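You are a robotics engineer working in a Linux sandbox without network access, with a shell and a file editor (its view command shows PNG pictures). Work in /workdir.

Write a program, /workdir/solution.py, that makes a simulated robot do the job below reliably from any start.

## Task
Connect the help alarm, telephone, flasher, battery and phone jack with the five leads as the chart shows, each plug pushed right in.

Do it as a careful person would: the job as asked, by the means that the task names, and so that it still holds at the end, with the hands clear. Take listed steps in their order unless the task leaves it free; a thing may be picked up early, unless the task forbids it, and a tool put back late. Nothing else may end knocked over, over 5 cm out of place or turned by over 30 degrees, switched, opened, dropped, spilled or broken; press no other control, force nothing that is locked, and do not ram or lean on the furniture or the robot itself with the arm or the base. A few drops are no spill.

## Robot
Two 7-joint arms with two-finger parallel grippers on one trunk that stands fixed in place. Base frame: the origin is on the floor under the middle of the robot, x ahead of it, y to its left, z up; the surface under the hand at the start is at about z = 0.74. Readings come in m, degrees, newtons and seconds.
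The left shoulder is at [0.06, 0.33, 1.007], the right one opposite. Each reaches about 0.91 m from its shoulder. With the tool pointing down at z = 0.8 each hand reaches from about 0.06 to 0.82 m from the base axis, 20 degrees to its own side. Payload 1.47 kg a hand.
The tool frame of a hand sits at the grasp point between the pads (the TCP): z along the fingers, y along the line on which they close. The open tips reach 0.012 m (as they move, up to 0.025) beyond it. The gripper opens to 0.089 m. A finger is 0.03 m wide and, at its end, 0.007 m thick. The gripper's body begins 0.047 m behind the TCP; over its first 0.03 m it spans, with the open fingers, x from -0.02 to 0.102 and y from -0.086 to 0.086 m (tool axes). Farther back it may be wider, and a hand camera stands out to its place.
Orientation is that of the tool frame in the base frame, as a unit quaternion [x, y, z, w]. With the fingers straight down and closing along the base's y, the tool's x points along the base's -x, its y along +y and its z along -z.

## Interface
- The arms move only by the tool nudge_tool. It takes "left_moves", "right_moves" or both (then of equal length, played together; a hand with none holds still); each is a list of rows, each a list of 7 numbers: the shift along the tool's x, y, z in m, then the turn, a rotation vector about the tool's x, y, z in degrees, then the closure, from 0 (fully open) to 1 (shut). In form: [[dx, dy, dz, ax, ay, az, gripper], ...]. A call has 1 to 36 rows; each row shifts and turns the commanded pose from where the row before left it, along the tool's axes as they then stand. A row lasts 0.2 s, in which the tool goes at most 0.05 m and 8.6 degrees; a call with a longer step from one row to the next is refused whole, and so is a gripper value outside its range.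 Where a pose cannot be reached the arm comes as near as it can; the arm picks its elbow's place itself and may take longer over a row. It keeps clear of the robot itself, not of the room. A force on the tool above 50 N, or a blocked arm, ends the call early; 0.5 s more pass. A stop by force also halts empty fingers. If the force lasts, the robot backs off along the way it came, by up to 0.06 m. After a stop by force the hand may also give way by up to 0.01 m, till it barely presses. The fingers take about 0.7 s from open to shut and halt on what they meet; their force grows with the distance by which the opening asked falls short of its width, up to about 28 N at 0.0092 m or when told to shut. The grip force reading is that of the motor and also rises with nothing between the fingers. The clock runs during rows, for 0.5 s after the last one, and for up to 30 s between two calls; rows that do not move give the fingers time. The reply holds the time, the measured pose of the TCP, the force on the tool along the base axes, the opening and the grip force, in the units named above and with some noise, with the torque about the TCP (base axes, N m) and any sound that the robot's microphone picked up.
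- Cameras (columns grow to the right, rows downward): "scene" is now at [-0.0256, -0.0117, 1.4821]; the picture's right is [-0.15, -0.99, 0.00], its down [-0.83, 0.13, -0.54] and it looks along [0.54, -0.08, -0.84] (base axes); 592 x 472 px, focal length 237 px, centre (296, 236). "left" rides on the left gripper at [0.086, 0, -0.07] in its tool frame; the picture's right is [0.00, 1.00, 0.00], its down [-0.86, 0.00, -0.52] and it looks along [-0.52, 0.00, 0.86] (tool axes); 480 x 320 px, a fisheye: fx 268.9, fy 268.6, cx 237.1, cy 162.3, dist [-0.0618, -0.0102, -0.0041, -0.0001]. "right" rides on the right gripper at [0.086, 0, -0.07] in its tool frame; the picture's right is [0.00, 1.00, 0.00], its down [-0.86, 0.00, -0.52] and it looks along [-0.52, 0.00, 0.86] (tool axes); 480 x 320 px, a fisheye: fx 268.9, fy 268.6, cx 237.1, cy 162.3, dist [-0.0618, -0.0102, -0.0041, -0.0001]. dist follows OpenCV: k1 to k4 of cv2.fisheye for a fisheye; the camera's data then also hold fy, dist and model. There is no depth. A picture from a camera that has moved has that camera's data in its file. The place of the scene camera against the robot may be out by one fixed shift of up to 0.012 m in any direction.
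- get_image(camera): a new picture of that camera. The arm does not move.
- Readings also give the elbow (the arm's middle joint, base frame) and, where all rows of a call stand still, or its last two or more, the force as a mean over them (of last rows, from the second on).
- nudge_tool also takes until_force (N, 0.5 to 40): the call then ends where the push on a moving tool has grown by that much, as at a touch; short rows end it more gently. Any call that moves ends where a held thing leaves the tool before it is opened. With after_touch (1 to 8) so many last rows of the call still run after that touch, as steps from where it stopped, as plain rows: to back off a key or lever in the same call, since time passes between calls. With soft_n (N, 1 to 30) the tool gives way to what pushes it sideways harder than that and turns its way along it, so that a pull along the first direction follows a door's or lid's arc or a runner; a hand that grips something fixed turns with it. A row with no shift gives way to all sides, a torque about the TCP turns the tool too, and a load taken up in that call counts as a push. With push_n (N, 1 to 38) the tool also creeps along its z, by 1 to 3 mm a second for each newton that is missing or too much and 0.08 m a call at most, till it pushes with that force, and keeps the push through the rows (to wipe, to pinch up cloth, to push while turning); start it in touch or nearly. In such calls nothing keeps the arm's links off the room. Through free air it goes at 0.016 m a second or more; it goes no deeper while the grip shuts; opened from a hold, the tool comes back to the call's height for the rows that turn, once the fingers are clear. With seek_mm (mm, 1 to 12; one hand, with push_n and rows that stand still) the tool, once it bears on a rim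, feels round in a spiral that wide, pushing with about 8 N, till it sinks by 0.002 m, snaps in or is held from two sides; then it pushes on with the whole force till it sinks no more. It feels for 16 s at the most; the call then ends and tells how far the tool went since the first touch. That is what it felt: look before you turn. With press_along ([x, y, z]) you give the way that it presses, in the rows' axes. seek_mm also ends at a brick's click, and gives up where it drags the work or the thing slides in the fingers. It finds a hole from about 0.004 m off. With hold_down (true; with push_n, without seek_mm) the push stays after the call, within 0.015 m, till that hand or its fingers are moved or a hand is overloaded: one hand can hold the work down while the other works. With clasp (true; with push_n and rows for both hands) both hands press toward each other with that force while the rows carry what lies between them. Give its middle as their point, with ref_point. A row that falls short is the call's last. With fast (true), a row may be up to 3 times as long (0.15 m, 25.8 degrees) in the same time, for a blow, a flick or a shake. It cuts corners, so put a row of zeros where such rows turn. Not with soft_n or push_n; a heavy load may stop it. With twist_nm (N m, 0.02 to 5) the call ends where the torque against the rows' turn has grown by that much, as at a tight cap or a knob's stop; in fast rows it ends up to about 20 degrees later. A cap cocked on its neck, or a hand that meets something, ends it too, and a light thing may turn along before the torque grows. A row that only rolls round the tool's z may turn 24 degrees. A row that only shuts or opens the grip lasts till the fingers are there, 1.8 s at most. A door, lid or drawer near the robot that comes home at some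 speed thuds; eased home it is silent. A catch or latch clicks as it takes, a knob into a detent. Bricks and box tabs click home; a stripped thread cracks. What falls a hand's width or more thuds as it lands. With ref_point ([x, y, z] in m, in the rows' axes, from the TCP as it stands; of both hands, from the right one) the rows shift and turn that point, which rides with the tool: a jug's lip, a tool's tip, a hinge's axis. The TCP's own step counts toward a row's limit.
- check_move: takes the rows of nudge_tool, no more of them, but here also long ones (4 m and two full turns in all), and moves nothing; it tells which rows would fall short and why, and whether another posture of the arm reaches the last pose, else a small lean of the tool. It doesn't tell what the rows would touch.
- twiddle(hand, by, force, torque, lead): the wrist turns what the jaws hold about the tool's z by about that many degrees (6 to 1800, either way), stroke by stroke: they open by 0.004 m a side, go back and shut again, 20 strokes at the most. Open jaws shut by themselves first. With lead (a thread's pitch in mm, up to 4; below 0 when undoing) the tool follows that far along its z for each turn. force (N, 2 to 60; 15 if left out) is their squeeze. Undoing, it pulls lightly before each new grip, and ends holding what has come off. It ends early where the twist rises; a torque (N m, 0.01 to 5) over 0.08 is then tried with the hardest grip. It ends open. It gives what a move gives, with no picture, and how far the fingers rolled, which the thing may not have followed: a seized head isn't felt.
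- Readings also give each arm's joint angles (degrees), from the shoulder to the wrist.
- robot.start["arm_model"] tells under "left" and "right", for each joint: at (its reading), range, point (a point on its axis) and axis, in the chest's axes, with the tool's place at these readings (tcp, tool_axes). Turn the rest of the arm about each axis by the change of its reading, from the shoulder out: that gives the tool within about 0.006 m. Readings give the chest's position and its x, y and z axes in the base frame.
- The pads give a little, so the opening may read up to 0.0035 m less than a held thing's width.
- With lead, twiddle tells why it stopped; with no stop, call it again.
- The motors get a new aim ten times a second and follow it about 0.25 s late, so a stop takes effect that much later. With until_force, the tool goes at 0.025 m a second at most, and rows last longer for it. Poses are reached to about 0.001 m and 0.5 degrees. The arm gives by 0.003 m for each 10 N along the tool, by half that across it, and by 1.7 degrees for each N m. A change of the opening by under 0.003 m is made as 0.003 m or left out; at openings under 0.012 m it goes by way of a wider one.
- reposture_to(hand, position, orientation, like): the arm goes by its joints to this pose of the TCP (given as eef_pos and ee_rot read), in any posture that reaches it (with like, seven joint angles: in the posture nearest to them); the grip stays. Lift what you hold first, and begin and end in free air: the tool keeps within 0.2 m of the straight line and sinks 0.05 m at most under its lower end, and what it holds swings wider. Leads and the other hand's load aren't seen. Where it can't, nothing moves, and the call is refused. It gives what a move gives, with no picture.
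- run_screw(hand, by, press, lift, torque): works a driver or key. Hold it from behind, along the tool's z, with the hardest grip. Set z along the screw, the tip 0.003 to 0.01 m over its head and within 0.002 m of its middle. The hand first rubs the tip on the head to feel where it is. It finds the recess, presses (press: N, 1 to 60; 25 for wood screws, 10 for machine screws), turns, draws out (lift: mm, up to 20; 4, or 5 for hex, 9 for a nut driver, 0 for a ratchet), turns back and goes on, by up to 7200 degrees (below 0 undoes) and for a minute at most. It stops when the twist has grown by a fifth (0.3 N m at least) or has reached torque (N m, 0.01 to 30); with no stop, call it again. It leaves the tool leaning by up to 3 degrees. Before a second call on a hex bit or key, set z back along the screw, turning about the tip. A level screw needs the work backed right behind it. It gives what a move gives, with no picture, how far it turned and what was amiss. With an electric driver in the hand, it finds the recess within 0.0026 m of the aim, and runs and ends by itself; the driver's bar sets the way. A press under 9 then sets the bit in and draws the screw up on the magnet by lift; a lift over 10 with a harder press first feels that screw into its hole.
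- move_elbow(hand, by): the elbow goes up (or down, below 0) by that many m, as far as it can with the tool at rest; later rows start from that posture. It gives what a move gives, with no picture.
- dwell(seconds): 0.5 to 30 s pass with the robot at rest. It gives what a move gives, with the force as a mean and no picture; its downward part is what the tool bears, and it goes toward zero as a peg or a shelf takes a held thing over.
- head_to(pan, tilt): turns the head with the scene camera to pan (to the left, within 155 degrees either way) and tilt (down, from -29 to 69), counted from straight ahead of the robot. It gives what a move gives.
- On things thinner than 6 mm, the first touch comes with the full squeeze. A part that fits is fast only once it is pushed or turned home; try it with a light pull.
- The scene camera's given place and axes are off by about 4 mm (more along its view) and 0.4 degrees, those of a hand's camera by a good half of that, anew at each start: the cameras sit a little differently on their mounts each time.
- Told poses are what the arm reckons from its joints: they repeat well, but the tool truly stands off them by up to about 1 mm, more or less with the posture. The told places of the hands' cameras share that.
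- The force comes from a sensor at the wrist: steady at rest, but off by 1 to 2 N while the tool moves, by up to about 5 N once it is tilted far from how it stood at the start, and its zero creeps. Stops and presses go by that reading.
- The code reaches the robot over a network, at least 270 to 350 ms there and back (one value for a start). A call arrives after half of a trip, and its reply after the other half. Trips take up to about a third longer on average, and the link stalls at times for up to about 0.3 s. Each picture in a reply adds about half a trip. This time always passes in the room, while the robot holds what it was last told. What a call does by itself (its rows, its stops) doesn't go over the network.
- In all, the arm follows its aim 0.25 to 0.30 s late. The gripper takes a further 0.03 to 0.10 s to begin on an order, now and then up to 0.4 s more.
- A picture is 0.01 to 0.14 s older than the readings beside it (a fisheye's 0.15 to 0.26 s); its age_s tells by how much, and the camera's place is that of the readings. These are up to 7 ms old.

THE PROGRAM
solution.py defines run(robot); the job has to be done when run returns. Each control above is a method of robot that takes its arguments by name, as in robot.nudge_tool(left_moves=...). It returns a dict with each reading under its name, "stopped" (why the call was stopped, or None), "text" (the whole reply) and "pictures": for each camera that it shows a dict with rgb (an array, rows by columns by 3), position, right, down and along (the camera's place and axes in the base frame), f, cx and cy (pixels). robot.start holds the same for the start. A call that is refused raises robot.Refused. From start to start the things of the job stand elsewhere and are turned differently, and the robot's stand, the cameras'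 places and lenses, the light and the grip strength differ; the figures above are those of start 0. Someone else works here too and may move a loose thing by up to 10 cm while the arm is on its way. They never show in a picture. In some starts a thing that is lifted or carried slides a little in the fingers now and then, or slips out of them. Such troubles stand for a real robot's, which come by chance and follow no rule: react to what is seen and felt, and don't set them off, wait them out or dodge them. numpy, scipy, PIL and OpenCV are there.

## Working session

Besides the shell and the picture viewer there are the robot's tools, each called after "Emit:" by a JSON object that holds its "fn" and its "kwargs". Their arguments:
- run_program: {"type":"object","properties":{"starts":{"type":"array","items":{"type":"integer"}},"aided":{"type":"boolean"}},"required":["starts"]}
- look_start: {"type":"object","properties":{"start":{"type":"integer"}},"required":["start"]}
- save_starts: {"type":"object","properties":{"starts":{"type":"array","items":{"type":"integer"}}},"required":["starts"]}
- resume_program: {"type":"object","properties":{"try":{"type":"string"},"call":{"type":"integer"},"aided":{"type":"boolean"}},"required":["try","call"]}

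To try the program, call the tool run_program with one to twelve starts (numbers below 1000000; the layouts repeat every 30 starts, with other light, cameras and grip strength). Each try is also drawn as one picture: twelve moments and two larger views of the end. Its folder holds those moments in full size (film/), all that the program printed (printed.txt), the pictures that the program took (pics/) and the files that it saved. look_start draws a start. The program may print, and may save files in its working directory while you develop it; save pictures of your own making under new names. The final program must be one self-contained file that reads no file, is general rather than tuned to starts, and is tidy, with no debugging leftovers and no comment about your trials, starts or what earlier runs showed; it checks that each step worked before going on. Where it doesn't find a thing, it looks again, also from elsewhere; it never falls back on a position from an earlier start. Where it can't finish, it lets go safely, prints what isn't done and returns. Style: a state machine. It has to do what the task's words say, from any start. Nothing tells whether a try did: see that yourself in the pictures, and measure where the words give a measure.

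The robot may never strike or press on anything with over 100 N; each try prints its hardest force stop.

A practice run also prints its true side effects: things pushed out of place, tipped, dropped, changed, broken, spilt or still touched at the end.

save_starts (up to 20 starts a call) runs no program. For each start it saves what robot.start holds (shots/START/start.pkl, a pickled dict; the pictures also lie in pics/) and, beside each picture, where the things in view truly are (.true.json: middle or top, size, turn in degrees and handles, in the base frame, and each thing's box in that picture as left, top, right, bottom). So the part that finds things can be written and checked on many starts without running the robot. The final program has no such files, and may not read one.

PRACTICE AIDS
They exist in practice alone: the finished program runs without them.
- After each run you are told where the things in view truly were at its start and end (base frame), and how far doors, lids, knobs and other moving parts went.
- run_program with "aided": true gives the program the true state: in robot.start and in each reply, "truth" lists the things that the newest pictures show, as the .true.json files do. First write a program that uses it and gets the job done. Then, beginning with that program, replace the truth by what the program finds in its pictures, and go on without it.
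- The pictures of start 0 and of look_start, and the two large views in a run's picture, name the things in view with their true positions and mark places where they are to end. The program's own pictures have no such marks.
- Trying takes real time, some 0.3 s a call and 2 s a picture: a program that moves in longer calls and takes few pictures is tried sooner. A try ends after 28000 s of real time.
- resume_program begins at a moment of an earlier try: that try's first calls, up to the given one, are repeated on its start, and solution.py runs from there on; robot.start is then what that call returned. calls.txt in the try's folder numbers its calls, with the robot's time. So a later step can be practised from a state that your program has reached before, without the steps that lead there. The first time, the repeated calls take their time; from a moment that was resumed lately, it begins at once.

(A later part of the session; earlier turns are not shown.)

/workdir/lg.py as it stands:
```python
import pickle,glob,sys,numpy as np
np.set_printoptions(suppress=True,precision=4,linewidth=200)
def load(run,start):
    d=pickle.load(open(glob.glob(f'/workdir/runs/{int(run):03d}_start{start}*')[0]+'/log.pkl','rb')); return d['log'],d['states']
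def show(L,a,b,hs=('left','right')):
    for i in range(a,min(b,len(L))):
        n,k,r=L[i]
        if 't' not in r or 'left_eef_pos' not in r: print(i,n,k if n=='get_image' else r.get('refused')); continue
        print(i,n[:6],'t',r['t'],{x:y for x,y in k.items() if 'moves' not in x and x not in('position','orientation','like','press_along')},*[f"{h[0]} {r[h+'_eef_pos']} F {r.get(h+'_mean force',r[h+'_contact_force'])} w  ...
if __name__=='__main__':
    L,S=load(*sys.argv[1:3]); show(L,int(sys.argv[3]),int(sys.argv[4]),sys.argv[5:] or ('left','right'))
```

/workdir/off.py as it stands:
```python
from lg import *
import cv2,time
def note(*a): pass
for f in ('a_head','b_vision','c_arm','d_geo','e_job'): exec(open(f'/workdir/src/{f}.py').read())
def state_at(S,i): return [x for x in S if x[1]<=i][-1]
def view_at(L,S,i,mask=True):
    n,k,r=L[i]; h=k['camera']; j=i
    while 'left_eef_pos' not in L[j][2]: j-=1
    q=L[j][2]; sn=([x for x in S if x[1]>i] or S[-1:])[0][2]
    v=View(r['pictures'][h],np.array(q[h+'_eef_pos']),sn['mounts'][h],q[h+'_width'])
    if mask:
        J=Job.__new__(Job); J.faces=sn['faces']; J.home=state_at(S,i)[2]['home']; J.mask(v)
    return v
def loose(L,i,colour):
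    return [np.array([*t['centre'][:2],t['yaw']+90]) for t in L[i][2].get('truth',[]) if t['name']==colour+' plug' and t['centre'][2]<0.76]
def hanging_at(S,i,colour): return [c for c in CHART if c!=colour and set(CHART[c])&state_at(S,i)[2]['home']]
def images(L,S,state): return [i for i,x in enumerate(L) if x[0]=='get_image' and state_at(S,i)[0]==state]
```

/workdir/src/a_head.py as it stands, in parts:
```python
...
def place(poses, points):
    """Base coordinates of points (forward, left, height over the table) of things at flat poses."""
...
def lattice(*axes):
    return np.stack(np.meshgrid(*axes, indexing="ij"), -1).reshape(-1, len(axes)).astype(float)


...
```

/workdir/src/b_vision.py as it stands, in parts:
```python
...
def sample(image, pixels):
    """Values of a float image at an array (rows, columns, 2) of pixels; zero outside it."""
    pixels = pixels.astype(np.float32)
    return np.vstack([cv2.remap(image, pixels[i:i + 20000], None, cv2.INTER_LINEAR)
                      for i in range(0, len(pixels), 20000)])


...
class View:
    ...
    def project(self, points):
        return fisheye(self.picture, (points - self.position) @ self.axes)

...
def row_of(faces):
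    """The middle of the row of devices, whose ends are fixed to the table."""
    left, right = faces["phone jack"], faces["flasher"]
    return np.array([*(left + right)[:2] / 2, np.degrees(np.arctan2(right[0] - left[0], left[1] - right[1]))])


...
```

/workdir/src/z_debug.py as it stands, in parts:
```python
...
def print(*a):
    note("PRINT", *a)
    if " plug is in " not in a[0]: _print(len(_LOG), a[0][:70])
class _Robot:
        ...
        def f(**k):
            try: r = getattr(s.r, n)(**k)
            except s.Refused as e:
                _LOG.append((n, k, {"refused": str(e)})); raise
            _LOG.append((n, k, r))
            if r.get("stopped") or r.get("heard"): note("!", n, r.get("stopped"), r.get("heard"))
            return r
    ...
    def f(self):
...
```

```bash
cd /workdir; cat src/b_vision.py
```

```text
# --------------------------------------------------------------------------- seeing

CAMERA_PLACE = np.array([0.0853, 0.0001, -0.0711])
CAMERA_AXES = np.array([[0, -0.8561, -0.5168], [1, 0, 0], [0, -0.5168, 0.8561]])

# Outline of an open finger in the tool frame (mm): ends of each edge, and a point inside it.
FINGER_EDGES = [
    ((10.9, 44.4, 9.7), (-10.5, 44.4, 9.6), 8), ((-14.0, 44.4, 5.0), (-14.0, 44.4, -20.8), 10),
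    ((15, 53.0, -11.4), (15, 53.1, -25.6), 7), ((15, 52.1, 5.9), (15, 52.1, -3.3), 4),
    ((15, 47.0, 9.9), (15, 49.5, 9.7), 3), ((15, 63.2, -43.0), (15, 67.3, -47.2), 4),
    ((15, 56.5, -30.9), (15, 58.5, -31.2), 3),
]
FINGER_MIDDLE = (6, 44.4, -8)
LINK_MIDDLE = (15, 56, -44)


def fisheye(picture, rays):
    """Pixels at which a hand camera sees rays given in its own axes."""
    radius = np.hypot(rays[..., 0], rays[..., 1]) + 1e-9
    angle = np.minimum(np.arctan2(radius, rays[..., 2]), 1.35)
    square = angle * angle
    k1, k2, k3, k4 = picture["dist"]
    scale = angle * (1 + square * (k1 + square * (k2 + square * (k3 + square * k4)))) / radius
    return np.stack([picture["cx"] + picture["f"] * scale * rays[..., 0],
                     picture["cy"] + picture["fy"] * scale * rays[..., 1]], -1)


def sample(image, pixels):
    """Values of a float image at an array (rows, columns, 2) of pixels; zero outside it."""
    pixels = pixels.astype(np.float32)
    return np.vstack([cv2.remap(image, pixels[i:i + 20000], None, cv2.INTER_LINEAR)
                      for i in range(0, len(pixels), 20000)])


def blur(image, sigma):
    return cv2.GaussianBlur(image.astype(np.float32), (0, 0), sigma)


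def camera_mount(picture):
    """Where the camera truly sits in the tool frame, from the outline of the open fingers."""
    def pixels(points):
        return fisheye(picture, (points - CAMERA_PLACE) @ CAMERA_AXES)

    points, normals = [], []
    for start, end, count in FINGER_EDGES:
        for mirror in np.array([[1e-3, 1e-3, 1e-3], [1e-3, -1e-3, 1e-3]]):
            edge = np.linspace(start, end, count) * mirror
            along = pixels(edge[-1]) - pixels(edge[0])
            normal = along[::-1] * [1, -1] / np.linalg.norm(along)
            inside = pixels(mirror * (LINK_MIDDLE if start[2] < -30 else FINGER_MIDDLE))
            points.append(edge)
            normals += [normal * np.sign((pixels(edge).mean(0) - inside) @ normal)] * count
    points, normals = np.vstack(points), np.array(normals)
    grey = blur(np.sqrt(picture["rgb"].mean(2)), 1.0)
    best = np.zeros(4)      # the camera's shift, and how far blur has swollen the outline
    for step, reach in ((1e-3, 11), (4e-4, 2), (1.5e-4, 2), (5e-5, 2)):
        steps = np.arange(-reach, reach + 1) * step
        tries = best + lattice(steps, steps, steps, steps * 1000 if reach == 2 else [0])
        outline = pixels(points - tries[:, None, :3]) + normals * tries[:, None, 3:]
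        contrast = sample(grey, outline + 1.5 * normals) - sample(grey, outline - 1.5 * normals)
        scores = np.tanh(contrast / 4).mean(1)
        best = tries[scores.argmax()]
    return CAMERA_PLACE + best[:3], scores.max()


def finger_reach(opening):
    """How far the finger tips stand beyond the TCP."""
    return np.interp(opening, [0.03, 0.053, 0.072, 0.089], [0.025, 0.022, 0.018, 0.012])


class View:
    """A hand camera's picture with its true place, turned into maps that patterns are read from."""

    def __init__(self, picture, tcp, mount, opening):
        self.picture = picture
        self.axes = np.array([picture["right"], picture["down"], picture["along"]], float).T
        tool = self.axes @ CAMERA_AXES.T
        self.position = tcp + tool @ mount
        rows, columns = np.indices(picture["rgb"].shape[:2])
        self.seen = (np.hypot(columns - picture["cx"], rows - picture["cy"]) < 243).astype(np.float32)
        tip, half = finger_reach(opening), opening / 2
        for side in (-1, 1):
            pad = lattice([-0.016, 0.016], [half - 0.0005, half + 0.010], [tip - 0.04, tip])
            link = np.vstack([lattice([-0.016, 0.016], [half + 0.001, half + 0.020], [tip - 0.039]),
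                              lattice([-0.016, 0.020], [0.008 + half / 2, 0.050 + half / 1.5], [-0.047])])
            for part in (pad, link):
                self.hide(tcp + (part * [1, side, 1]) @ tool.T)
        self.tone = self.against_wood()
        self.maps = {}

    def against_wood(self):
        """Brightness, warmth and greenness of each pixel against those of the wood near it."""
        red, green, blue = np.log(blur(self.picture["rgb"], 0.7) + 4).transpose(2, 0, 1)
        tone = np.dstack([(red + green + blue) / 3, red - blue, green - (red + blue) / 2])
        wood = np.array([4.3, 0.73, 0.08])
        for reach in ((1.2, 0.28, 0.09), (0.8, 0.15, 0.06), (0.8, 0.15, 0.06)):
            bare = (np.abs(tone - wood) < reach).all(2) & (self.seen > 0)
            if bare.any():
                wood = np.median(tone[bare], 0)
        near = (blur(tone * bare[..., None], 18) + 0.03 * wood) / (blur(bare, 18) + 0.03)[..., None]
        return (tone - near).astype(np.float32)

    def project(self, points):
        return fisheye(self.picture, (points - self.position) @ self.axes)

    def sharpness(self, points):
        """1 for points near the camera and the picture's middle, falling to 0 where small things blur."""
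        radius = np.linalg.norm(self.project(points) - (self.picture["cx"], self.picture["cy"]), axis=-1)
        return ramp(radius, 215, 130) * ramp(np.linalg.norm(points - self.position, axis=-1), 0.55, 0.33)

    def hide(self, corners):
        """Leave out what the convex body with these corners covers."""
        ends = np.array([(a, b) for a in corners for b in corners])
        edges = np.linspace(ends[:, 0], ends[:, 1], 7).reshape(-1, 3)
        if (((edges - self.position) @ self.axes)[:, 2] > 0).any():
            cv2.fillConvexPoly(self.seen, cv2.convexHull(np.round(self.project(edges)).astype(np.int32)), 0)

    def without(self, colours):
        """The same view with the cords of some colours painted over by what lies beside them."""
        cords = blur(np.max([self.map(colour) for colour in colours], 0) > 0.4, 1.0) > 0.15
        painted = copy(self)
        beside = blur(self.tone * ~cords[..., None], 2.2) / (blur(~cords, 2.2) + 1e-3)[..., None]
        painted.tone, painted.maps = np.where(cords[..., None], beside, self.tone), {"not wood": self.map("not wood")}
        return painted

    def map(self, name):
        """For each pixel, how well (0 to 1) it answers to the name."""
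        if name not in self.maps:
            self.maps[name] = self.make_map(name).astype(np.float32)
        return self.maps[name]

    def make_map(self, name):
        if name.startswith("not "):
            return 1 - self.map(name[4:])
        if name in SHADES:
            return np.prod([ramp(self.tone[..., part], *limits) for part, *limits in SHADES[name]], 0)
        if name == "wood":
            bright, warm, green = self.tone.transpose(2, 0, 1)
            tint = np.maximum(np.hypot(warm, 1.5 * green), -warm - 0.4 * bright)
            return ramp(tint, 0.38, 0.12) * ramp(bright, -1.0, -0.55)
        if name.endswith(" tint"):
            full = np.array(TINTS[name[:-5]]) * (1, 1.5)
            tint = self.tone[..., 1:] * (1, 1.5)
            share = tint @ full / (full @ full)
            return ramp(share, 0.15, 0.85) * ramp(np.linalg.norm(tint - share[..., None] * full, axis=2), 0.6, 0.3)
        if name == "keys":
            return ramp(blur(self.map("dark print"), 5), 0.08, 0.25) * self.map("not wood")
        grey = blur(self.picture["rgb"].mean(2), 0.7)
        disc = cv2.getStructuringElement(cv2.MORPH_ELLIPSE, (19, 19))
        if name == "dark print":
            ground = cv2.morphologyEx(grey, cv2.MORPH_CLOSE, disc)
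            return ramp((ground - grey) / (ground + 10), 0.04, 0.6)
        ground = cv2.morphologyEx(grey, cv2.MORPH_OPEN, disc)
        return ramp((grey - ground) / (ground + 25), 0.06, 0.8)

    def read(self, name, points):
        """The map's values at rows of points, and how far each point is in sight."""
        pixels = self.project(points)
        seen = sample(self.seen, pixels)
        return sample(self.map(name), pixels) * seen, seen

    def score(self, pattern, poses, needed=0.7):
        """How well a pattern fits at each pose; a part of it that is mostly out of sight counts less."""
        total = 0
        for name, points, weight in pattern:
            values, seen = self.read(name, place(poses, points))
            total = total + weight * values.sum(1) / np.maximum(seen.sum(1), needed * len(points))
        return total

    def refine(self, pattern, pose, levels, needed=0.7):
        """Climb to the best fit near a pose; each level gives a shift, a turn and their multiples."""
        for shift, turn, count in levels:
            steps = np.arange(-count, count + 1)
            moves = lattice(steps * shift, steps * shift, np.unique(steps * turn))
            poses = np.column_stack([place(pose, moves)[:, :2], pose[2] + moves[:, 2]])
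            scores = self.score(pattern, poses, needed)
            pose = poses[scores.argmax()]
        return pose, scores.max()


# --------------------------------------------------------------------------- finding devices

def on_face(sides, heights):
    return lattice([0], sides, heights)


def oval(side, width, height, square):
    """Points on an outline round a socket's middle."""
    angles = np.radians(np.arange(0, 360, 22.5))
    rim = np.column_stack([np.cos(angles), np.sin(angles)])
    if square:
        rim /= np.abs(rim).max(1, keepdims=True)
    rim = rim * (width / 2, height / 2) + (side, SOCKET_AXIS)
    return np.column_stack([np.zeros(len(rim)), rim])


def socket_pattern(device, sockets, weight):
    """Dark holes in a light face, or light rings on a dark one."""
    def outlines(*margins):
        return np.vstack([oval(s.side, s.kind.hole[0] + 2 * m, s.kind.hole[1] + 2 * m, s.kind.keyed)
                          for s in sockets for m in margins])

    if device.shade == "charcoal":
        return [("light print", outlines(0.0006), 2 * weight),
                ("light print", outlines(-0.002, 0.003), -2 * weight)]
    return [("dark print", outlines(-0.0007), weight), ("dark print", outlines(0.0012), -weight)]


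def face_pattern(device, margin, taken=()):
    """A device's front: its colour over the wood, its lettering and its free sockets."""
    ink = "light print" if device.shade == "charcoal" else "dark print"
    half = device.width / 2 - margin - 0.002
    sides = span(-half, half, device.width / 24)
    words = [(0.0, *device.title)] + [(s.side, s.label, *device.labels) for s in device.sockets.values()]
    letters, borders = [], []
    for side, width, foot, head in words:
        across = span(side - width / 2 + 0.001, side + width / 2 - 0.001, 0.002 + margin / 2)
        upright = span(foot + 0.001, head - 0.001, 0.003)
        letters.append(on_face(across, upright))
        borders += [on_face(across, [foot - 0.003]), on_face(across[::2], [head + 0.003]),
                    on_face([side - width / 2 - 0.003, side + width / 2 + 0.003], np.repeat(upright, 2))]
    pattern = [("wood", on_face(sides, [device.foot - margin]), 0.5),
               ("not wood", on_face(sides, [device.foot + margin]), 0.5),
               (ink, np.vstack(letters), 1.5), (ink, np.vstack(borders), -1.5)]
    free = [socket for label, socket in device.sockets.items() if label not in taken]
    return pattern + (socket_pattern(device, free, 1.0) if free else [])


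def block_pattern(device):
    """A face of the right shade and width that stands on the wood, with the device's mark on top."""
    half = device.width / 2
    sides = np.linspace(-half + 0.006, half - 0.006, 8)
    shade, forward, left, height = device.mark
    return [("wood", on_face(sides, [-0.012]), 0.5),
            (device.shade, on_face(sides, [0.014, 0.026, 0.063]), 1.0),
            ("wood", on_face([-half - 0.011, half + 0.011], [0.0, 0.008]), 0.3),
            (shade, lattice(np.linspace(*forward, 3), np.linspace(*left, 4), [height]), 0.7)]


def box(pose, forward, left, height):
    return place(pose, lattice(forward, left, height))


def device_box(name, pose, margin=0.0):
    device = DEVICES[name]
    half = device.width / 2 + margin + (0.018 if device.friction == FIXED else 0)
    return box(pose, [-margin, device.depth], [-half, half], [0, device.height])


def fit_face(view, name, pose, taken=(), needed=0.7):
    """The exact pose of a face that is known to within a centimetre, and the fit's score."""
    device = DEVICES[name]
    pose, _ = view.refine(face_pattern(device, 0.005, taken), pose, [(0.003, 2.5, 4), (0.0015, 1.2, 2)], needed)
    return view.refine(face_pattern(device, 0.002, taken), pose,
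                       [(0.0008, 0.6, 3), (0.0003, 0.3, 2), (0.00012, 0.12, 2)], needed)


def rated_face(view, name, pose, taken=()):
    """Like fit_face, with a score for the whole device (about 3 or more if it is plainly there)."""
    device = DEVICES[name]
    pose, score = fit_face(view, name, pose, taken)
    no_holes = 0.4 if len(taken) == len(device.sockets) else 0.0
    return pose, 0.7 * score + no_holes + view.score(block_pattern(device), pose[None])[0]


def find_face(view, name, taken=()):
    """Search a whole view for a device's face; gives its pose and its score."""
    device = DEVICES[name]
    cells = lattice(span(0.30, 0.95, 0.006), span(-0.70, 0.70, 0.007), [0])
    scores = view.score([("wood", on_face([-0.01, 0.01], [-0.012]), 0.5),
                         (device.shade, on_face([-0.012, 0.012], [0.014, 0.026]), 0.5)], cells)
    cells = cells[np.argsort(-scores)[:2000]]
    poses = (cells[:, None] + lattice([0], [0], span(-56, 56, 7))).reshape(-1, 3)
    scores = view.score(block_pattern(device), poses)
    finds = []
    for _ in range(3):
        guess = poses[scores.argmax()]
        scores[np.linalg.norm(poses[:, :2] - guess[:2], axis=1) < 0.015] = -1
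        finds.append(rated_face(view, name, guess, taken))
    return max(finds, key=lambda find: find[1])


def row_of(faces):
    """The middle of the row of devices, whose ends are fixed to the table."""
    left, right = faces["phone jack"], faces["flasher"]
    return np.array([*(left + right)[:2] / 2, np.degrees(np.arctan2(right[0] - left[0], left[1] - right[1]))])


def sight_socket(view, name, label, face, taken):
    """A face's pose from close by, set sideways by the one hole; the score is that of the hole."""
    device = DEVICES[name]
    pattern = face_pattern(device, 0.002, taken) + socket_pattern(device, [device.sockets[label]], 1.0)
    face, _ = view.refine(pattern, face, [(0.001, 0, 7), (0.0003, 0, 2), (0.00012, 0, 2)], 0.35)
    moves = lattice(span(-0.002, 0.002, 0.0002), span(-0.002, 0.002, 0.0001), [0])
    poses = np.column_stack([place(face, moves)[:, :2], np.full(len(moves), face[2])])
    scores = view.score(socket_pattern(device, [device.sockets[label]], 1.0), poses, 0.5)
    best = moves[scores >= scores.max() - 0.1 * abs(scores.max())].mean(0)
    note("hole", best * 1000)
    return np.array([*spot(face, 0, best[1])[:2], face[2]]), scores.max()


# --------------------------------------------------------------------------- finding plugs

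def on_plug(forward, left):
    return lattice(forward, left, [PLUG_AXIS])


def plug_pattern(colour):
    """A thick stretch of the lead's colour with the thin boot and cord on one end only."""
    other = "not " + colour
    cord = lattice(span(-0.044, -0.026, 0.003), [0], [0.004])
    beyond = span(0.020, 0.030, 0.005) + (0.011 if colour == "grey" else 0)
    return [(colour, on_plug(span(-0.011, 0.011, 0.0037), [-0.004, 0, 0.004]), 0.30),
            (colour, on_plug([-0.021, -0.017], [0]), 0.08),
            ("not wood", cord, 0.14),
            (other, on_plug(span(-0.010, 0.010, 0.005), [-0.013, 0.013]), 0.18),
            (other, on_plug([-0.030, -0.025, -0.020], [-0.0075, 0.0075]), 0.12),
            (other, on_plug(beyond, [-0.003, 0, 0.003]), 0.10),
            ("wood", on_plug([-0.03, 0, 0.03], [-0.022, 0.022]), 0.08)]


def outline_pattern(colour, view, pose):
    """Points just inside and just outside the outline that a plug's body shows in this view."""
    kind = kind_of(colour)
    slope = np.abs(local(pose, view.position)) / (view.position[2] - TABLE - PLUG_AXIS)
    end = BODY / 2 + PLUG_AXIS * slope[0] * (1 if kind.keyed else 0.6)
    half = kind.width / 2 + PLUG_AXIS * slope[1] if kind.keyed else PLUG_AXIS * np.hypot(1, slope[1])

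    def ring(margin):
        points = [on_plug(span(-0.011, 0.011, 0.002), [-half - margin, half + margin]),
                  on_plug([-end - margin] * 3, [-0.0055, 0.0055]),
                  on_plug(span(-0.024, -0.018, 0.002), [-0.003 - margin, 0.003 + margin])]
        if colour != "grey":
            points.append(on_plug([end + margin], span(-0.005, 0.005, 0.002)))
        return np.vstack(points)

    return [(f"{colour} tint", ring(-0.001), 0.5), (f"not {colour} tint", ring(0.001), 0.5)]


def colour_share(view, colour, pose):
    """How much of a plug's body at this pose shows its colour."""
    return view.score([(colour, on_plug(span(-0.010, 0.010, 0.002), [-0.0035, 0, 0.0035]), 1.0)], pose[None], 0.8)[0]


def plug_score(view, colour, pose):
    """From 0 to 1: how surely a plug of this colour lies at the pose."""
    def share(name, forward, left):
        return view.score([(name, on_plug(forward, left), 1.0)], pose[None], 0.8)[0]

    thick = min(colour_share(view, colour, pose) + 0.1, share(f"{colour} tint", span(-0.010, 0.010, 0.002), [-0.0045, 0.0045]))
    corded = share("not wood", span(-0.034, -0.024, 0.002), [0])
    on_table = min(share("wood", span(-0.04, 0.01, 0.01), side * span(0.018, 0.04, 0.007)) for side in (-1, 1))
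    gates = ramp(thick, 0.4, 0.75) * ramp(corded, 0.1, 0.5) * ramp(on_table, 0.1, 0.4)
    return gates * view.score(plug_pattern(colour), pose[None], 0.9)[0]


def likely(yaw):
    """A plug that seems to point back at the robot has more often a cord lying across its nose."""
    return 1 - 0.2 * ramp(np.abs(wrap(yaw)), 100, 140)


def find_plugs(view, colour):
    """Poses of the plugs of a colour that lie in a view, each with its score, the best first."""
    xs, ys = span(0.15, 0.90, 0.003), span(-0.70, 0.70, 0.003)
    cells = lattice(xs, ys, [TABLE + PLUG_AXIS]).reshape(len(xs), len(ys), 3)
    thick = blur(view.read(colour, cells)[0], 1.3) * ramp(blur(view.read("wood", cells)[0], 6), 0.1, 0.4)
    thick *= view.sharpness(cells) > 0
    found = []
    for _ in range(7):
        row, column = np.unravel_index(thick.argmax(), thick.shape)
        if thick[row, column] < 0.4:
            break
        cv2.circle(thick, (int(column), int(row)), 5, 0, -1)
        steps = span(-0.012, 0.012, 0.003)
        poses = lattice(xs[row] + steps, ys[column] + steps, np.arange(-180, 180, 12))
        pose = poses[(view.score(plug_pattern(colour), poses, 0.9) * likely(poses[:, 2])).argmax()]
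        pose, _ = view.refine(outline_pattern(colour, view, pose), pose,
                              [(0.0012, 3, 3), (0.0005, 1.2, 2), (0.0002, 0.5, 2)])
        found.append((pose, plug_score(view, colour, pose) * likely(pose[2]) * (0.8 + 0.2 * view.sharpness(spot(pose)))))
    return apart(found)


def apart(found):
    """The best of each group of finds (pose, score, ...) that are the same plug."""
    kept = []
    for find in sorted(found, key=lambda find: -find[1]):
        if all((np.abs(local(other[0], find[0])) > (0.03, 0.009)).any() for other in kept):
            kept.append(find)
    return kept


def spot_plugs(view, colour, hanging):
    """Like find_plugs, but also finds those over which the cords of other leads hang."""
    found = find_plugs(view, colour)
    if hanging:
        found += [(pose, 0.92 * score) for pose, score in find_plugs(view.without(hanging), colour)]
    return apart(found)


def along_cord(view, colour, plug, back):
    """The pose at which a plug would lie if its cord ran straight from a place so far behind it."""
    bends = lattice(span(-0.3, 0.3, 0.03), span(-24, 24, 2), span(-400, 400, 200))
    run = span(0, 0.064, 0.002)
    turns = bends[:, :1] + bends[:, 1:2] * run + bends[:, 2:] * run * run / 2
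    curves = np.stack([-0.021 - 0.002 * np.cos(turns).cumsum(1), 0.002 * np.sin(turns).cumsum(1), 0.004 + 0 * turns], -1)
    points = place(plug, curves.reshape(-1, 3)).reshape(curves.shape)
    values = view.read(f"{colour} tint", points)[0] + 0.3 * view.read("not wood", points)[0]
    cord = points[(values.mean(1) - 0.02 * np.abs(turns).mean(1)).argmax()]
    middle = int((back - 0.023) / 0.002)
    way = cord[middle - 6] - cord[middle + 6]
    yaw = np.degrees(np.arctan2(way[1], way[0]))
    return np.array([*(cord[middle] + back * ahead(yaw))[:2], yaw])


def bareness(views, poses):
    """For each pose, the share of plain wood where a plug and the fingers would be, in the best view."""
    zone = lattice(span(-0.050, 0.034, 0.003), span(-0.030, 0.030, 0.003), [0.002, 0.028])
    return np.max([view.read("wood", place(poses, zone))[0].mean(1)
                   * ramp(view.sharpness(place(poses, (0, 0, 0))[:, 0]), 0.1, 0.4) for view in views], 0)


def clutter(view, plug, grip, hanging):
    """How much lies under the fingers of a grip, and how much of other leads' cords hangs in their way."""
    front = BODY / 2 - SET_BACK + grip.along
    outer = grip.opening / 2 + 0.008
    sides = span(0.0105 if front > -BODY / 2 else 0.0055, outer, 0.001)
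    under = lattice(span(front - 0.031, front + 0.001, 0.001), np.r_[-sides, sides], [0.003])
    over = lattice(span(front - 0.031, front + 0.003, 0.001), span(-outer, outer, 0.001), [0.008, 0.020, 0.032])
    return float((view.read("not wood", place(plug[None], under))[0] > 0.6).mean()
                 + sum((view.read(colour, place(plug[None], over))[0] > 0.6).mean() for colour in hanging))


def held_profile(view, plug):
    """How sharply the picture changes along a held plug, given by points on its axis and beside it."""
    light = sample(np.log(blur(view.picture["rgb"], 0.7) + 10), view.project(plug))
    return np.tanh(np.linalg.norm(np.gradient(light, axis=0), axis=2) / 0.08)


def slide(before, after):
    """By how many steps the second of two profiles is shifted, and how much better it fits so."""
    reach = 16
    shifts = np.arange(-reach, reach + 1)
    fits = np.array([np.corrcoef(before[reach:-reach].ravel(), np.roll(after, -shift, 0)[reach:-reach].ravel())[0, 1]
                     for shift in shifts])
    return shifts[fits.argmax()], fits.max() - fits[reach]


def filled(views, face, socket):
    """From 0 to 1: how plainly a plug's boot and cord stick out of a socket; 1 if no view shows the place."""
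    points = place(face[None], lattice(span(-0.044, -0.034, 0.002), socket.side + span(-0.008, 0.008, 0.001), [SOCKET_AXIS]))
    reads = [view.read("not wood", points) for view in views if view.sharpness(points).min() > 0.3]
    return max((values.reshape(6, -1).max(1).mean() for values, seen in reads if seen.min() > 0.9), default=1.0)
```

```bash
cd /workdir; ls runs; ls /tmp/src_0* 2>/dev/null; cat nt.py hv.sh pl.py
```

```text
003_start0
004_start0
005_start0
006_start0
007_start0
008_start0
009_start31
009_start32
009_start33
009_start34
009_start35
009_start36
009_start41
009_start49
009_start51
009_start56
009_start57
009_start58
010_start0
010_start31
010_start34
011_start0
011_start31
011_start34
012_start62
012_start63
012_start65
013_start87
013_start88
013_start92
/tmp/src_011:
a_head.py
b_vision.py
c_arm.py
d_geo.py
e_job.py
z_debug.py

/tmp/src_012:
a_head.py
b_vision.py
c_arm.py
d_geo.py
e_job.py
z_debug.py
import sys,glob,re
def show(run,start,a=0,b=10**9,skip=('face','plugs')):
    f=glob.glob(f'/workdir/runs/{int(run):03d}_start{start}*')[0]+'/notes.txt'
    last=None;pushes=[]
    def flush():
        if pushes:
            print('    push',' | '.join(pushes)); pushes.clear()
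    for l in open(f):
        l=l.rstrip()
        m=re.match(r'\s+(\d+) (\S+)',l); k=re.match(r'(\w+) call (\d+)',l)
        i=int(m.group(1)) if m else int(k.group(2)) if k else a
        if not a<=i<=b: continue
        if m and m.group(2) in skip: continue
        if m and m.group(2)=='push':
            v=l.split()[2:]; pushes.append('%.1f:%.0f,%.0f,%.0f%s'%(float(v[0]),float(v[3]),float(v[4]),float(v[5]),'*' if v[6]=='True' else '')); continue
        if m and m.group(2)=='!' and 'snap' in l and 'None' in l: continue
        if k and k.group(1) in('CHOOSE','CARRY','PUSH','RELEASE','PICK','ALIGN','SEAT'): continue
        flush(); print(re.sub(r"stopped in row (\d+) \((\w)\w+ hand\): the force on the tool (changed|passed its limit at \d+).*",r"[row \1 \2 \3]",l)[:230])
    flush()
if __name__=='__main__':
    A=sys.argv; show(A[1],A[2],int(A[3]) if len(A)>3 else 0,int(A[4]) if len(A)>4 else 10**9,() if len(A)>5 else ('face','plugs','hole'))
#!/bin/bash
python3 nt.py "$@" | grep -E "HOVER|PRINT|holds|hover|!|^LAY|REGRIP|BACK_OFF" | sed -E 's/ t [0-9]+ real [0-9]+//; s/ 0\.00[0-9]+ 0\.0[0-9]+\] .*/]/; s/  +/ /g; s/\[ /[/g; s/ \]/]/g; s/(0\.[0-9]{3})[0-9]/\1/g; s/PRINT //; s/ call//' | cut -c1-140
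import sys,glob,re
run,start,col=sys.argv[1:4]; a,b=(int(x) for x in sys.argv[4:6]) if len(sys.argv)>4 else (0,9999)
for l in open(glob.glob(f'runs/{int(run):03d}_start{start}')[0]+'/notes.txt'):
    m=re.match(r'\s+(\d+) plugs',l)
    if m and a<=int(m.group(1))<=b: print(m.group(1),'; '.join('%.3f %.3f %.0f (%s)'%(*map(float,p.split()),s) for p,s,c in re.findall(r'\[\[+([^\]]+)\] (\S+) (\w+)\]',l) if c==col))
```

```bash
cd /workdir; ls runs/013_start87 runs/013_start87/film | head -40; du -sh runs/*; python3 nt.py 13 87 0 140
```

```text
runs/013_start87:
calls.txt
film.png
notes.txt
printed.txt
solution.py
1.5M	runs/003_start0
6.6M	runs/004_start0
6.5M	runs/005_start0
9.6M	runs/006_start0
8.9M	runs/007_start0
5.3M	runs/008_start0
6.7M	runs/009_start31
6.2M	runs/009_start32
6.2M	runs/009_start33
6.2M	runs/009_start34
6.2M	runs/009_start35
6.2M	runs/009_start36
6.3M	runs/009_start41
6.3M	runs/009_start49
6.2M	runs/009_start51
6.2M	runs/009_start56
6.3M	runs/009_start57
6.2M	runs/009_start58
17M	runs/010_start0
23M	runs/010_start31
19M	runs/010_start34
1.5M	runs/011_start0
31M	runs/011_start31
32M	runs/011_start34
1.6M	runs/012_start62
1.5M	runs/012_start63
1.5M	runs/012_start65
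1.6M	runs/013_start87
1.4M	runs/013_start88
1.5M	runs/013_start92
SURVEY call 1 t 0 real 0
HOVER call 17 t 26 real 41 black [flasher POWER] right [  0.4937   0.0711 -17.2   ] None [7 0.0000 0.0010 0.0310] 0.39 [  3.  30.  55.  90. -33.  72. -99.]
  22 hover [-0.0008  0.0015  0.3   ] 0.0000
  29 align [0.0023 0.0011 0.    ] 0.78 [0 0.0000]
    push -3.4:-0,0,-0 | 2.1:1,-0,-0 | 3.4:3,-1,0 | 5.4:7,-1,1 | 6.9:11,-1,3 | 10.2:8,-0,0* | 11.0:13,-1,2* | 11.5:19,-1,3*
  40 PRINT the black plug is in POWER of the flasher
SURVEY call 40 t 88 real 188
HOVER call 49 t 104 real 214 black [battery 5 V] left [ 0.5248  0.1812 59.4   ] [0.5369 0.0559 7.9   ] [7 0.0000 0.0010 0.0310] 0.0000 [ 34.   2. -12. 114.  -7.  63. -96.]
  54 hover [-0.0025 -0.0035 -2.4   ] 0.18
HOVER call 54 t 126 real 237 black [battery 5 V] left [ 0.5223  0.1777 57.    ] [0.5369 0.0559 7.9   ] [0 -0.0250 0.0035 0.0180] 0.0000 [  33.    2.  -11.  114.    0.   64. -102.]
  59 hover [0.0004 0.0002 1.3   ] 0.41
  59 holds [[0.0190 0.0028] [-0.0580 0.0620] [0.0020 0.21] [-0.0400 0.24] [-0.0250 0.41]]
LAY call 67 t 158 real 316
SURVEY call 71 t 166 real 345
HOVER call 80 t 187 real 373 black [battery 5 V] right [0.5387 0.0564 4.2   ] None [7 0.0000 0.0010 0.0310] 0.0000 [  15.   26.   33.   88.  -20.   66. -132.]
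  84 hover [ 0.0005 -0.0003 -3.7   ] 0.23
HOVER call 84 t 197 real 383 black [battery 5 V] right [0.5392 0.0562 0.5   ] [0.5422 0.0166 7.6   ] [0 -0.0250 0.0035 0.0180] 0.0000 [  12.   28.   37.   85.  -17.   73. -129.]
  89 hover [0.0004 0.0005 0.7   ] 0.41
  89 holds [[0.0190 0.0028] [-0.0580 0.0675] [0.0020 0.23] [-0.0400 0.24] [-0.0250 0.41]]
LAY call 97 t 227 real 448
SURVEY call 101 t 235 real 483
HOVER call 109 t 244 real 500 black [battery 5 V] right [  0.5463   0.015  -21.    ] None [7 0.0000 0.0010 0.0310] 0.0000 [  16.   23.   27.   90.  -18.   67. -111.]
  113 hover [-0.0007  0.0013  1.    ] 0.13
HOVER call 113 t 255 real 512 black [battery 5 V] right [  0.5456   0.0163 -20.    ] [ 0.5274 -0.0255  7.36  ] [0 -0.0250 0.0035 0.0180] 0.0000 [  13.   24.   31.   88.  -13.   71. -114.]
  118 hover [-0.001   0.0002 -0.4   ] 0.45
  118 holds [[-0.0580 0.0826] [0.0190 0.0000] [0.0020 0.14] [-0.0400 0.31] [-0.0250 0.45]]
LAY call 126 t 286 real 600
SURVEY call 130 t 294 real 644
HOVER call 137 t 301 real 659 black [battery 5 V] right [ 0.5366 -0.0338 -6.7   ] None [7 0.0000 0.0010 0.0310] 0.0000 [   5.   14.   32.  103.  -14.   61. -131.]ls: cannot access 'runs/013_start87/film': No such file or directory
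```

View /workdir/start0/pics/000_scene.png

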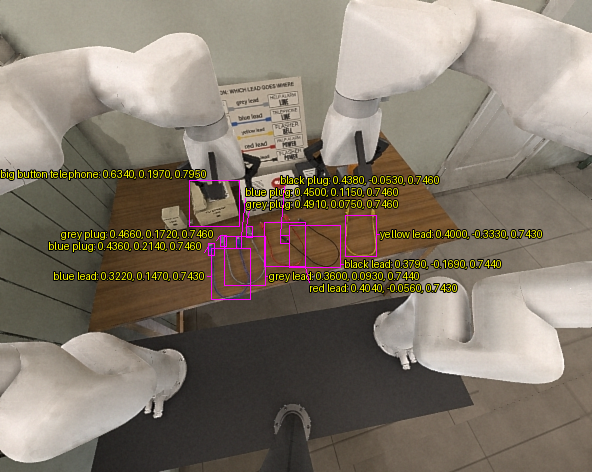

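```bash
cd /workdir; cat pic.py; python3 - <<'E'
import lg
L,S=lg.load(11,31)
print([(i,k['camera']) for i,(n,k,r) in enumerate(L) if n=='get_image'][:60])
print([(s[0],s[1]) for s in S][:60])
E
```

```text
from lg import *
import cv2
def grid(items,out='v/a.png',cols=3,scale=1):
    ims=[]
    for L,i in items:
        while not L[i][2].get('pictures') or L[i][0]=='start': i-=1
        p=list(L[i][2]['pictures'].values())[0]; im=cv2.cvtColor(p['rgb'],cv2.COLOR_RGB2BGR)[::-1,::-1].copy(); cv2.putText(im,str(i),(5,20),0,0.7,(0,255,255),2); ims.append(cv2.resize(im,None,fx=scale,fy=scale,interpolation=cv2.INTER_CUBIC))
    while len(ims)%cols: ims.append(ims[0]*0)
    cv2.imwrite(out,np.vstack([np.hstack(ims[i:i+cols]) for i in range(0,len(ims),cols)]))
if __name__=='__main__':
    items=[]
    for a in sys.argv[2:]:
        s,idx=a.split(':'); L,S=load(sys.argv[1],s); items+=[(L,int(i)) for i in idx.split(',')]
    grid(items,cols=3 if len(items)!=4 else 2)
[(4, 'left'), (5, 'right'), (7, 'left'), (8, 'right'), (12, 'right'), (16, 'right'), (18, 'right'), (32, 'right'), (37, 'left'), (38, 'right'), (40, 'left'), (41, 'right'), (46, 'right'), (50, 'right'), (52, 'right'), (72, 'left'), (73, 'right'), (75, 'left'), (76, 'right'), (80, 'right'), (84, 'right'), (86, 'right'), (108, 'right'), (113, 'left'), (114, 'right'), (116, 'left'), (117, 'right'), (121, 'right'), (126, 'right'), (130, 'right'), (138, 'left'), (139, 'right'), (141, 'left'), (142, 'right'), (146, 'right'), (150, 'right'), (152, 'right'), (165, 'right'), (169, 'left'), (170, 'right'), (172, 'left'), (173, 'right'), (177, 'right'), (181, 'right'), (183, 'right'), (197, 'right'), (201, 'left'), (202, 'right'), (204, 'left'), (205, 'right'), (209, 'left'), (213, 'left'), (221, 'left'), (222, 'right'), (224, 'left'),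 (225, 'right'), (230, 'right'), (234, 'right'), (236, 'right'), (250, 'right')]
[('survey', 1), ('choose', 9), ('hover', 9), ('pick', 13), ('carry', 17), ('align', 18), ('push', 20), ('release', 30), ('survey', 33), ('choose', 42), ('hover', 42), ('pick', 47), ('carry', 51), ('align', 52), ('push', 54), ('hold', 58), ('recover', 61), ('survey', 68), ('choose', 77), ('hover', 77), ('pick', 81), ('carry', 85), ('align', 86), ('push', 88), ('hold', 92), ('push', 98), ('release', 104), ('survey', 109), ('choose', 118), ('hover', 118), ('choose', 122), ('hover', 122), ('pick', 127), ('carry', 131), ('lay', 132), ('survey', 135), ('choose', 143), ('hover', 143), ('pick', 147), ('carry', 151), ('align', 152), ('push', 154), ('release', 163), ('survey', 166), ('choose', 174), ('hover', 174), ('pick', 178), ('carry', 182), ('align', 183), ('push', 185), ('release', 195), ('survey', 198), ('choose', 206), ('hover', 206), ('pick', 210), ('carry', 214), ('lay', 215), ('survey', 218), ('choose', 226), ('hover', 226)]
```

View /workdir/runs/013_start87/film.png

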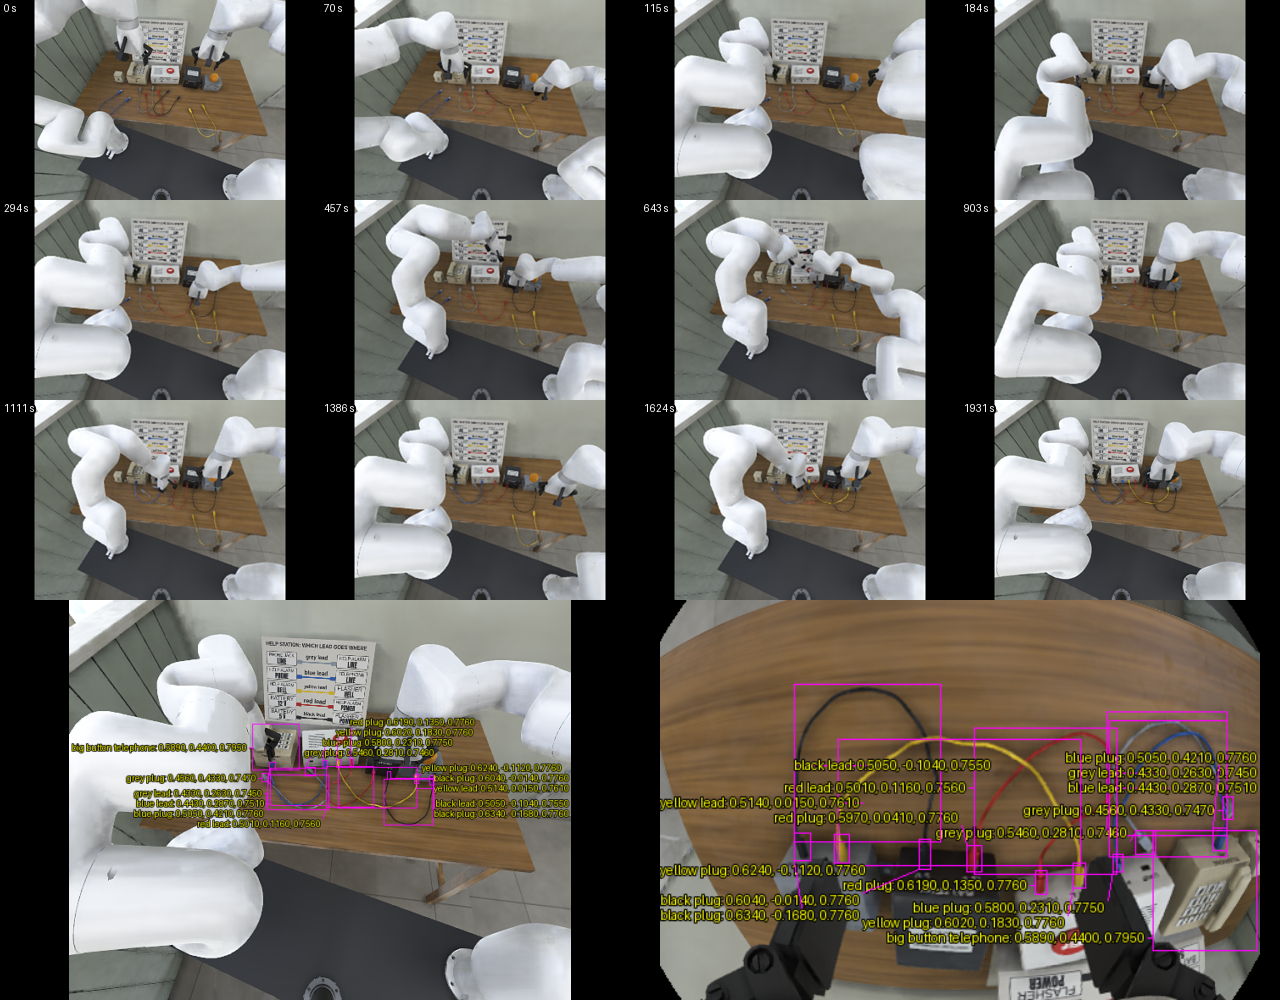

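```bash
cd /workdir; cp -r src /tmp/src_013; mkdir -p bak; cp -r src bak/src_013; cat st10.py | head -70; cat ev7.py | head -40; cat lib.py | head -30
```

```text
from off import *
F=pickle.load(open('faces012.pkl','rb')); TT=pickle.load(open('tt.pkl','rb'))
def plugs_of(s):
    T=[t for v in TT[s%30].values() for t in (v if isinstance(v,list) else [v])]
    P={c:[] for c in CHART}
    for t in T:
        if t['name'].endswith('plug'):
            p=np.array([*t['centre'][:2],t['yaw']+90])
            if all(np.linalg.norm(p[:2]-q[:2])>0.005 for q in P[t['name'][:-5]]): P[t['name'][:-5]].append(p)
    return P
if __name__=='__main__':
  tot=Counter()
  for s,f in F.items():
    if s>60: continue
    row=row_of(f); Y=lambda p: local(row,p)[1]; P=plugs_of(s)
    if any(len(v)!=2 for v in P.values()): print(s,'incomplete'); continue
    sock=lambda e: spot(f[e[0]],0,socket_of(e).side)
    py={c:sorted(Y(p) for p in P[c]) for c in CHART}; sy={c:sorted(Y(sock(e)) for e in CHART[c]) for c in CHART}
    def sim(mode):
        done=set(); cov=set(); seq=[]
        while len(done)<10:
            def spanned(c,i):
                m=sy[c][1-i] if (c,1-i) in done else py[c][1-i]; lo,hi=sorted((m,sy[c][i]))
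                return {(o,j) for o in CHART if o!=c for j in (0,1) if (o,j) not in done and lo-0.035<py[o][j]<hi+0.035}
            def own(c,i): return (c,1-i) not in done and (1 if i else -1)*(sy[c][i]-py[c][1-i])<0.06
            def rank(m):
                c,i=m; d=abs(sy[c][i]-py[c][i])
                return (list(CHART).index(c),own(c,i),d) if mode==0 else len(spanned(c,i))+1.5*own(c,i)+d
            m=min([(c,i) for c in CHART for i in (0,1) if (c,i) not in done],key=rank)
            new=spanned(*m)-cov; cov|=new
            if own(*m): cov.add((m[0],1-m[1]))
            seq.append({'black':'k'}.get(m[0],m[0][0])+'RL'[m[1]]+'*'*len(new)+'!'*int(own(*m))); done.add(m)
        return len(cov),' '.join(seq)
    a,b=sim(0),sim(1); tot[0]+=a[0]; tot[1]+=b[0]; print(s%30,a[0],b,{c[:3]:round(100*np.mean(v)) for c,v in py.items()})
  print(tot,{c:np.round(v,2) for c,v in sy.items()})
from off import *
def hole(views,name,face,socket):
    D=DEVICES[name]; best=-9
    for v in views:
        p=spot(face,0,socket.side,SOCKET_AXIS)
        if v.sharpness(p)<0.2: continue
        moves=lattice(span(-.002,.002,.001),span(-.002,.002,.001),[0]); poses=np.column_stack([place(face,moves)[:,:2],np.full(len(moves),face[2])])
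        best=max(best,v.score(socket_pattern(D,[socket],1.0),poses,0.9).max())
    return best
def fill2(views,face,socket,a,b):
    fw=span(a,b,0.002)
    points = place(face[None], lattice(fw, socket.side + span(-0.008, 0.008, 0.001), [SOCKET_AXIS]))
    reads = [view.read("not wood", points) for view in views if view.sharpness(points).min() > 0.3]
    return max((values.reshape(len(fw), -1).max(1).mean() for values, seen in reads if seen.min() > 0.9), default=2.0)
rows=[]
for run,s in [a.split(':') for a in sys.argv[1:]]:
    L,S=load(run,s); pushed=set()
    for k,(n,i,sn) in enumerate(S):
        if n=='release': pushed.add(sn['task']['end'])
        if n=='choose' and S[k-1][0]=='survey':
            I=[j for j in range(S[k-1][1],i) if L[j][0]=='get_image'][:4]; V=[view_at(L,S,j,False) for j in I]
            for c,ends in CHART.items():
                for e in ends:
                    if c=='grey' and s in('62','65') and i>290: continue
                    f=sn['faces'][e[0]]; so=socket_of(e)
                    rows.append((run,s,i,e,e in pushed,filled(V,f,so),fill2(V,f,so,-0.038,-0.030),hole(V,e[0],f,so)))
pickle.dump(rows,open('/tmp/ev7.pkl','wb'))
for e in [e for ends in CHART.values() for e in ends]:
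    for p in (True,False):
        R=np.array([r[5:] for r in rows if r[3]==e and r[4]==p])
        if len(R): print(e,p,len(R),*[np.percentile(R[:,j],[0,10,50,90,100]).round(2) for j in range(3)])
import numpy as np, pickle, time
from scipy.spatial.transform import Rotation as Rot
np.set_printoptions(suppress=True,precision=4,linewidth=200)
def Rz(d): return Rot.from_euler('z',d,degrees=True).as_matrix()
def tool_R(yaw,pitch):
    t=np.radians(pitch)
    return Rz(yaw)@np.array([[-np.cos(t),0,np.sin(t)],[0,1,0],[-np.sin(t),0,-np.cos(t)]])
def fwd(y): return np.array([np.cos(np.radians(y)),np.sin(np.radians(y)),0])
def lft(y): return fwd(y+90)
UP=np.array([0,0,1.])
class B:
    def __init__(s,robot):
        s.r=robot; s.last=robot.start; s.g={'left':0,'right':0}; s.log=[]
        s.cmd={h:s.pose(h) for h in s.g}
    def pose(s,h):
        return np.array(s.last[h+'_eef_pos']),Rot.from_quat(s.last[h+'_ee_rot']).as_matrix()
    def rows(s,h,p,R,g=None,step=0.04,ang=7,start=None):
        p0,R0=start or s.cmd[h]
        if g is not None: s.g[h]=g
        rv=Rot.from_matrix(R0.T@R).as_rotvec()
        n=int(max(1,np.ceil(np.linalg.norm(p-p0)/step),np.ceil(np.degrees(np.linalg.norm(rv))/ang)))
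        out=[]
        for i in range(n):
            Ri=R0@Rot.from_rotvec(rv*i/n).as_matrix()
            out.append([float(x) for x in [*(Ri.T@(p-p0)/n),*np.degrees(rv/n),s.g[h]]])
        return out
    def call(s,name,**k):
        r=getattr(s.r,name)(**k)
        if 'left_eef_pos' in r: s.last=r
        s.log.append((name,k,r))
```

```bash
cd /workdir; cat off.py; cat > top.py <<'E'
from off import *
def topview(views,row,sc=700,f=(0.03,-0.33),y=(0.48,-0.48),h=0.004):
    fs=np.arange(f[0],f[1],-1/sc); ys=np.arange(y[0],y[1],-1/sc)
    P=place(row,lattice(fs,ys,[h])).reshape(len(fs),len(ys),3)
    best=np.full(P.shape[:2],-1e9); out=np.zeros((*P.shape[:2],3),np.uint8)
    for v in views:
        px=v.project(P); s=sample(v.seen,px)>0.9
        q=np.where(s,-np.linalg.norm(px-(237,162),axis=-1)-600*np.linalg.norm(P-v.position,axis=-1),-1e9)
        im=cv2.remap(v.picture['rgb'],px.astype(np.float32),None,cv2.INTER_CUBIC)
        m=q>best; out[m]=im[m]; best[m]=q[m]
    return cv2.cvtColor(np.clip(out*1.4,0,255).astype(np.uint8),cv2.COLOR_RGB2BGR)
if __name__=='__main__':
    F=pickle.load(open('faces012.pkl','rb')); ims=[]
    for s in (31,32,33,34,35,36,41,49,51,56,57,58):
        L,S=load(9,s); I=[j for j,l in enumerate(L) if l[0]=='get_image'][:4]
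        V=[view_at(L,S,j,False) for j in I[2:]]
        im=topview(V,row_of(F[s])); cv2.putText(im,str(s%30),(5,20),0,0.7,(0,255,255),2); ims.append(im)
    cv2.imwrite('v/a.png',np.vstack([np.hstack(ims[i:i+2]) for i in range(0,12,2)]))
E
python3 top.py
```

```text
from lg import *
import cv2,time
def note(*a): pass
for f in ('a_head','b_vision','c_arm','d_geo','e_job'): exec(open(f'/workdir/src/{f}.py').read())
def state_at(S,i): return [x for x in S if x[1]<=i][-1]
def view_at(L,S,i,mask=True):
    n,k,r=L[i]; h=k['camera']; j=i
    while 'left_eef_pos' not in L[j][2]: j-=1
    q=L[j][2]; sn=([x for x in S if x[1]>i] or S[-1:])[0][2]
    v=View(r['pictures'][h],np.array(q[h+'_eef_pos']),sn['mounts'][h],q[h+'_width'])
    if mask:
        J=Job.__new__(Job); J.faces=sn['faces']; J.home=state_at(S,i)[2]['home']; J.mask(v)
    return v
def loose(L,i,colour):
    return [np.array([*t['centre'][:2],t['yaw']+90]) for t in L[i][2].get('truth',[]) if t['name']==colour+' plug' and t['centre'][2]<0.76]
def hanging_at(S,i,colour): return [c for c in CHART if c!=colour and set(CHART[c])&state_at(S,i)[2]['home']]
def images(L,S,state): return [i for i,x in enumerate(L) if x[0]=='get_image' and state_at(S,i)[0]==state]Traceback (most recent call last):
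  File "/workdir/top.py", line 15, in <module>
    L,S=load(9,s); I=[j for j,l in enumerate(L) if l[0]=='get_image'][:4]
        ~~~~^^^^^
  File "/workdir/lg.py", line 4, in load
    d=pickle.load(open(glob.glob(f'/workdir/runs/{int(run):03d}_start{start}*')[0]+'/log.pkl','rb')); return d['log'],d['states']
                                                                                                             ~^^^^^^^
TypeError: list indices must be integers or slices, not str
```

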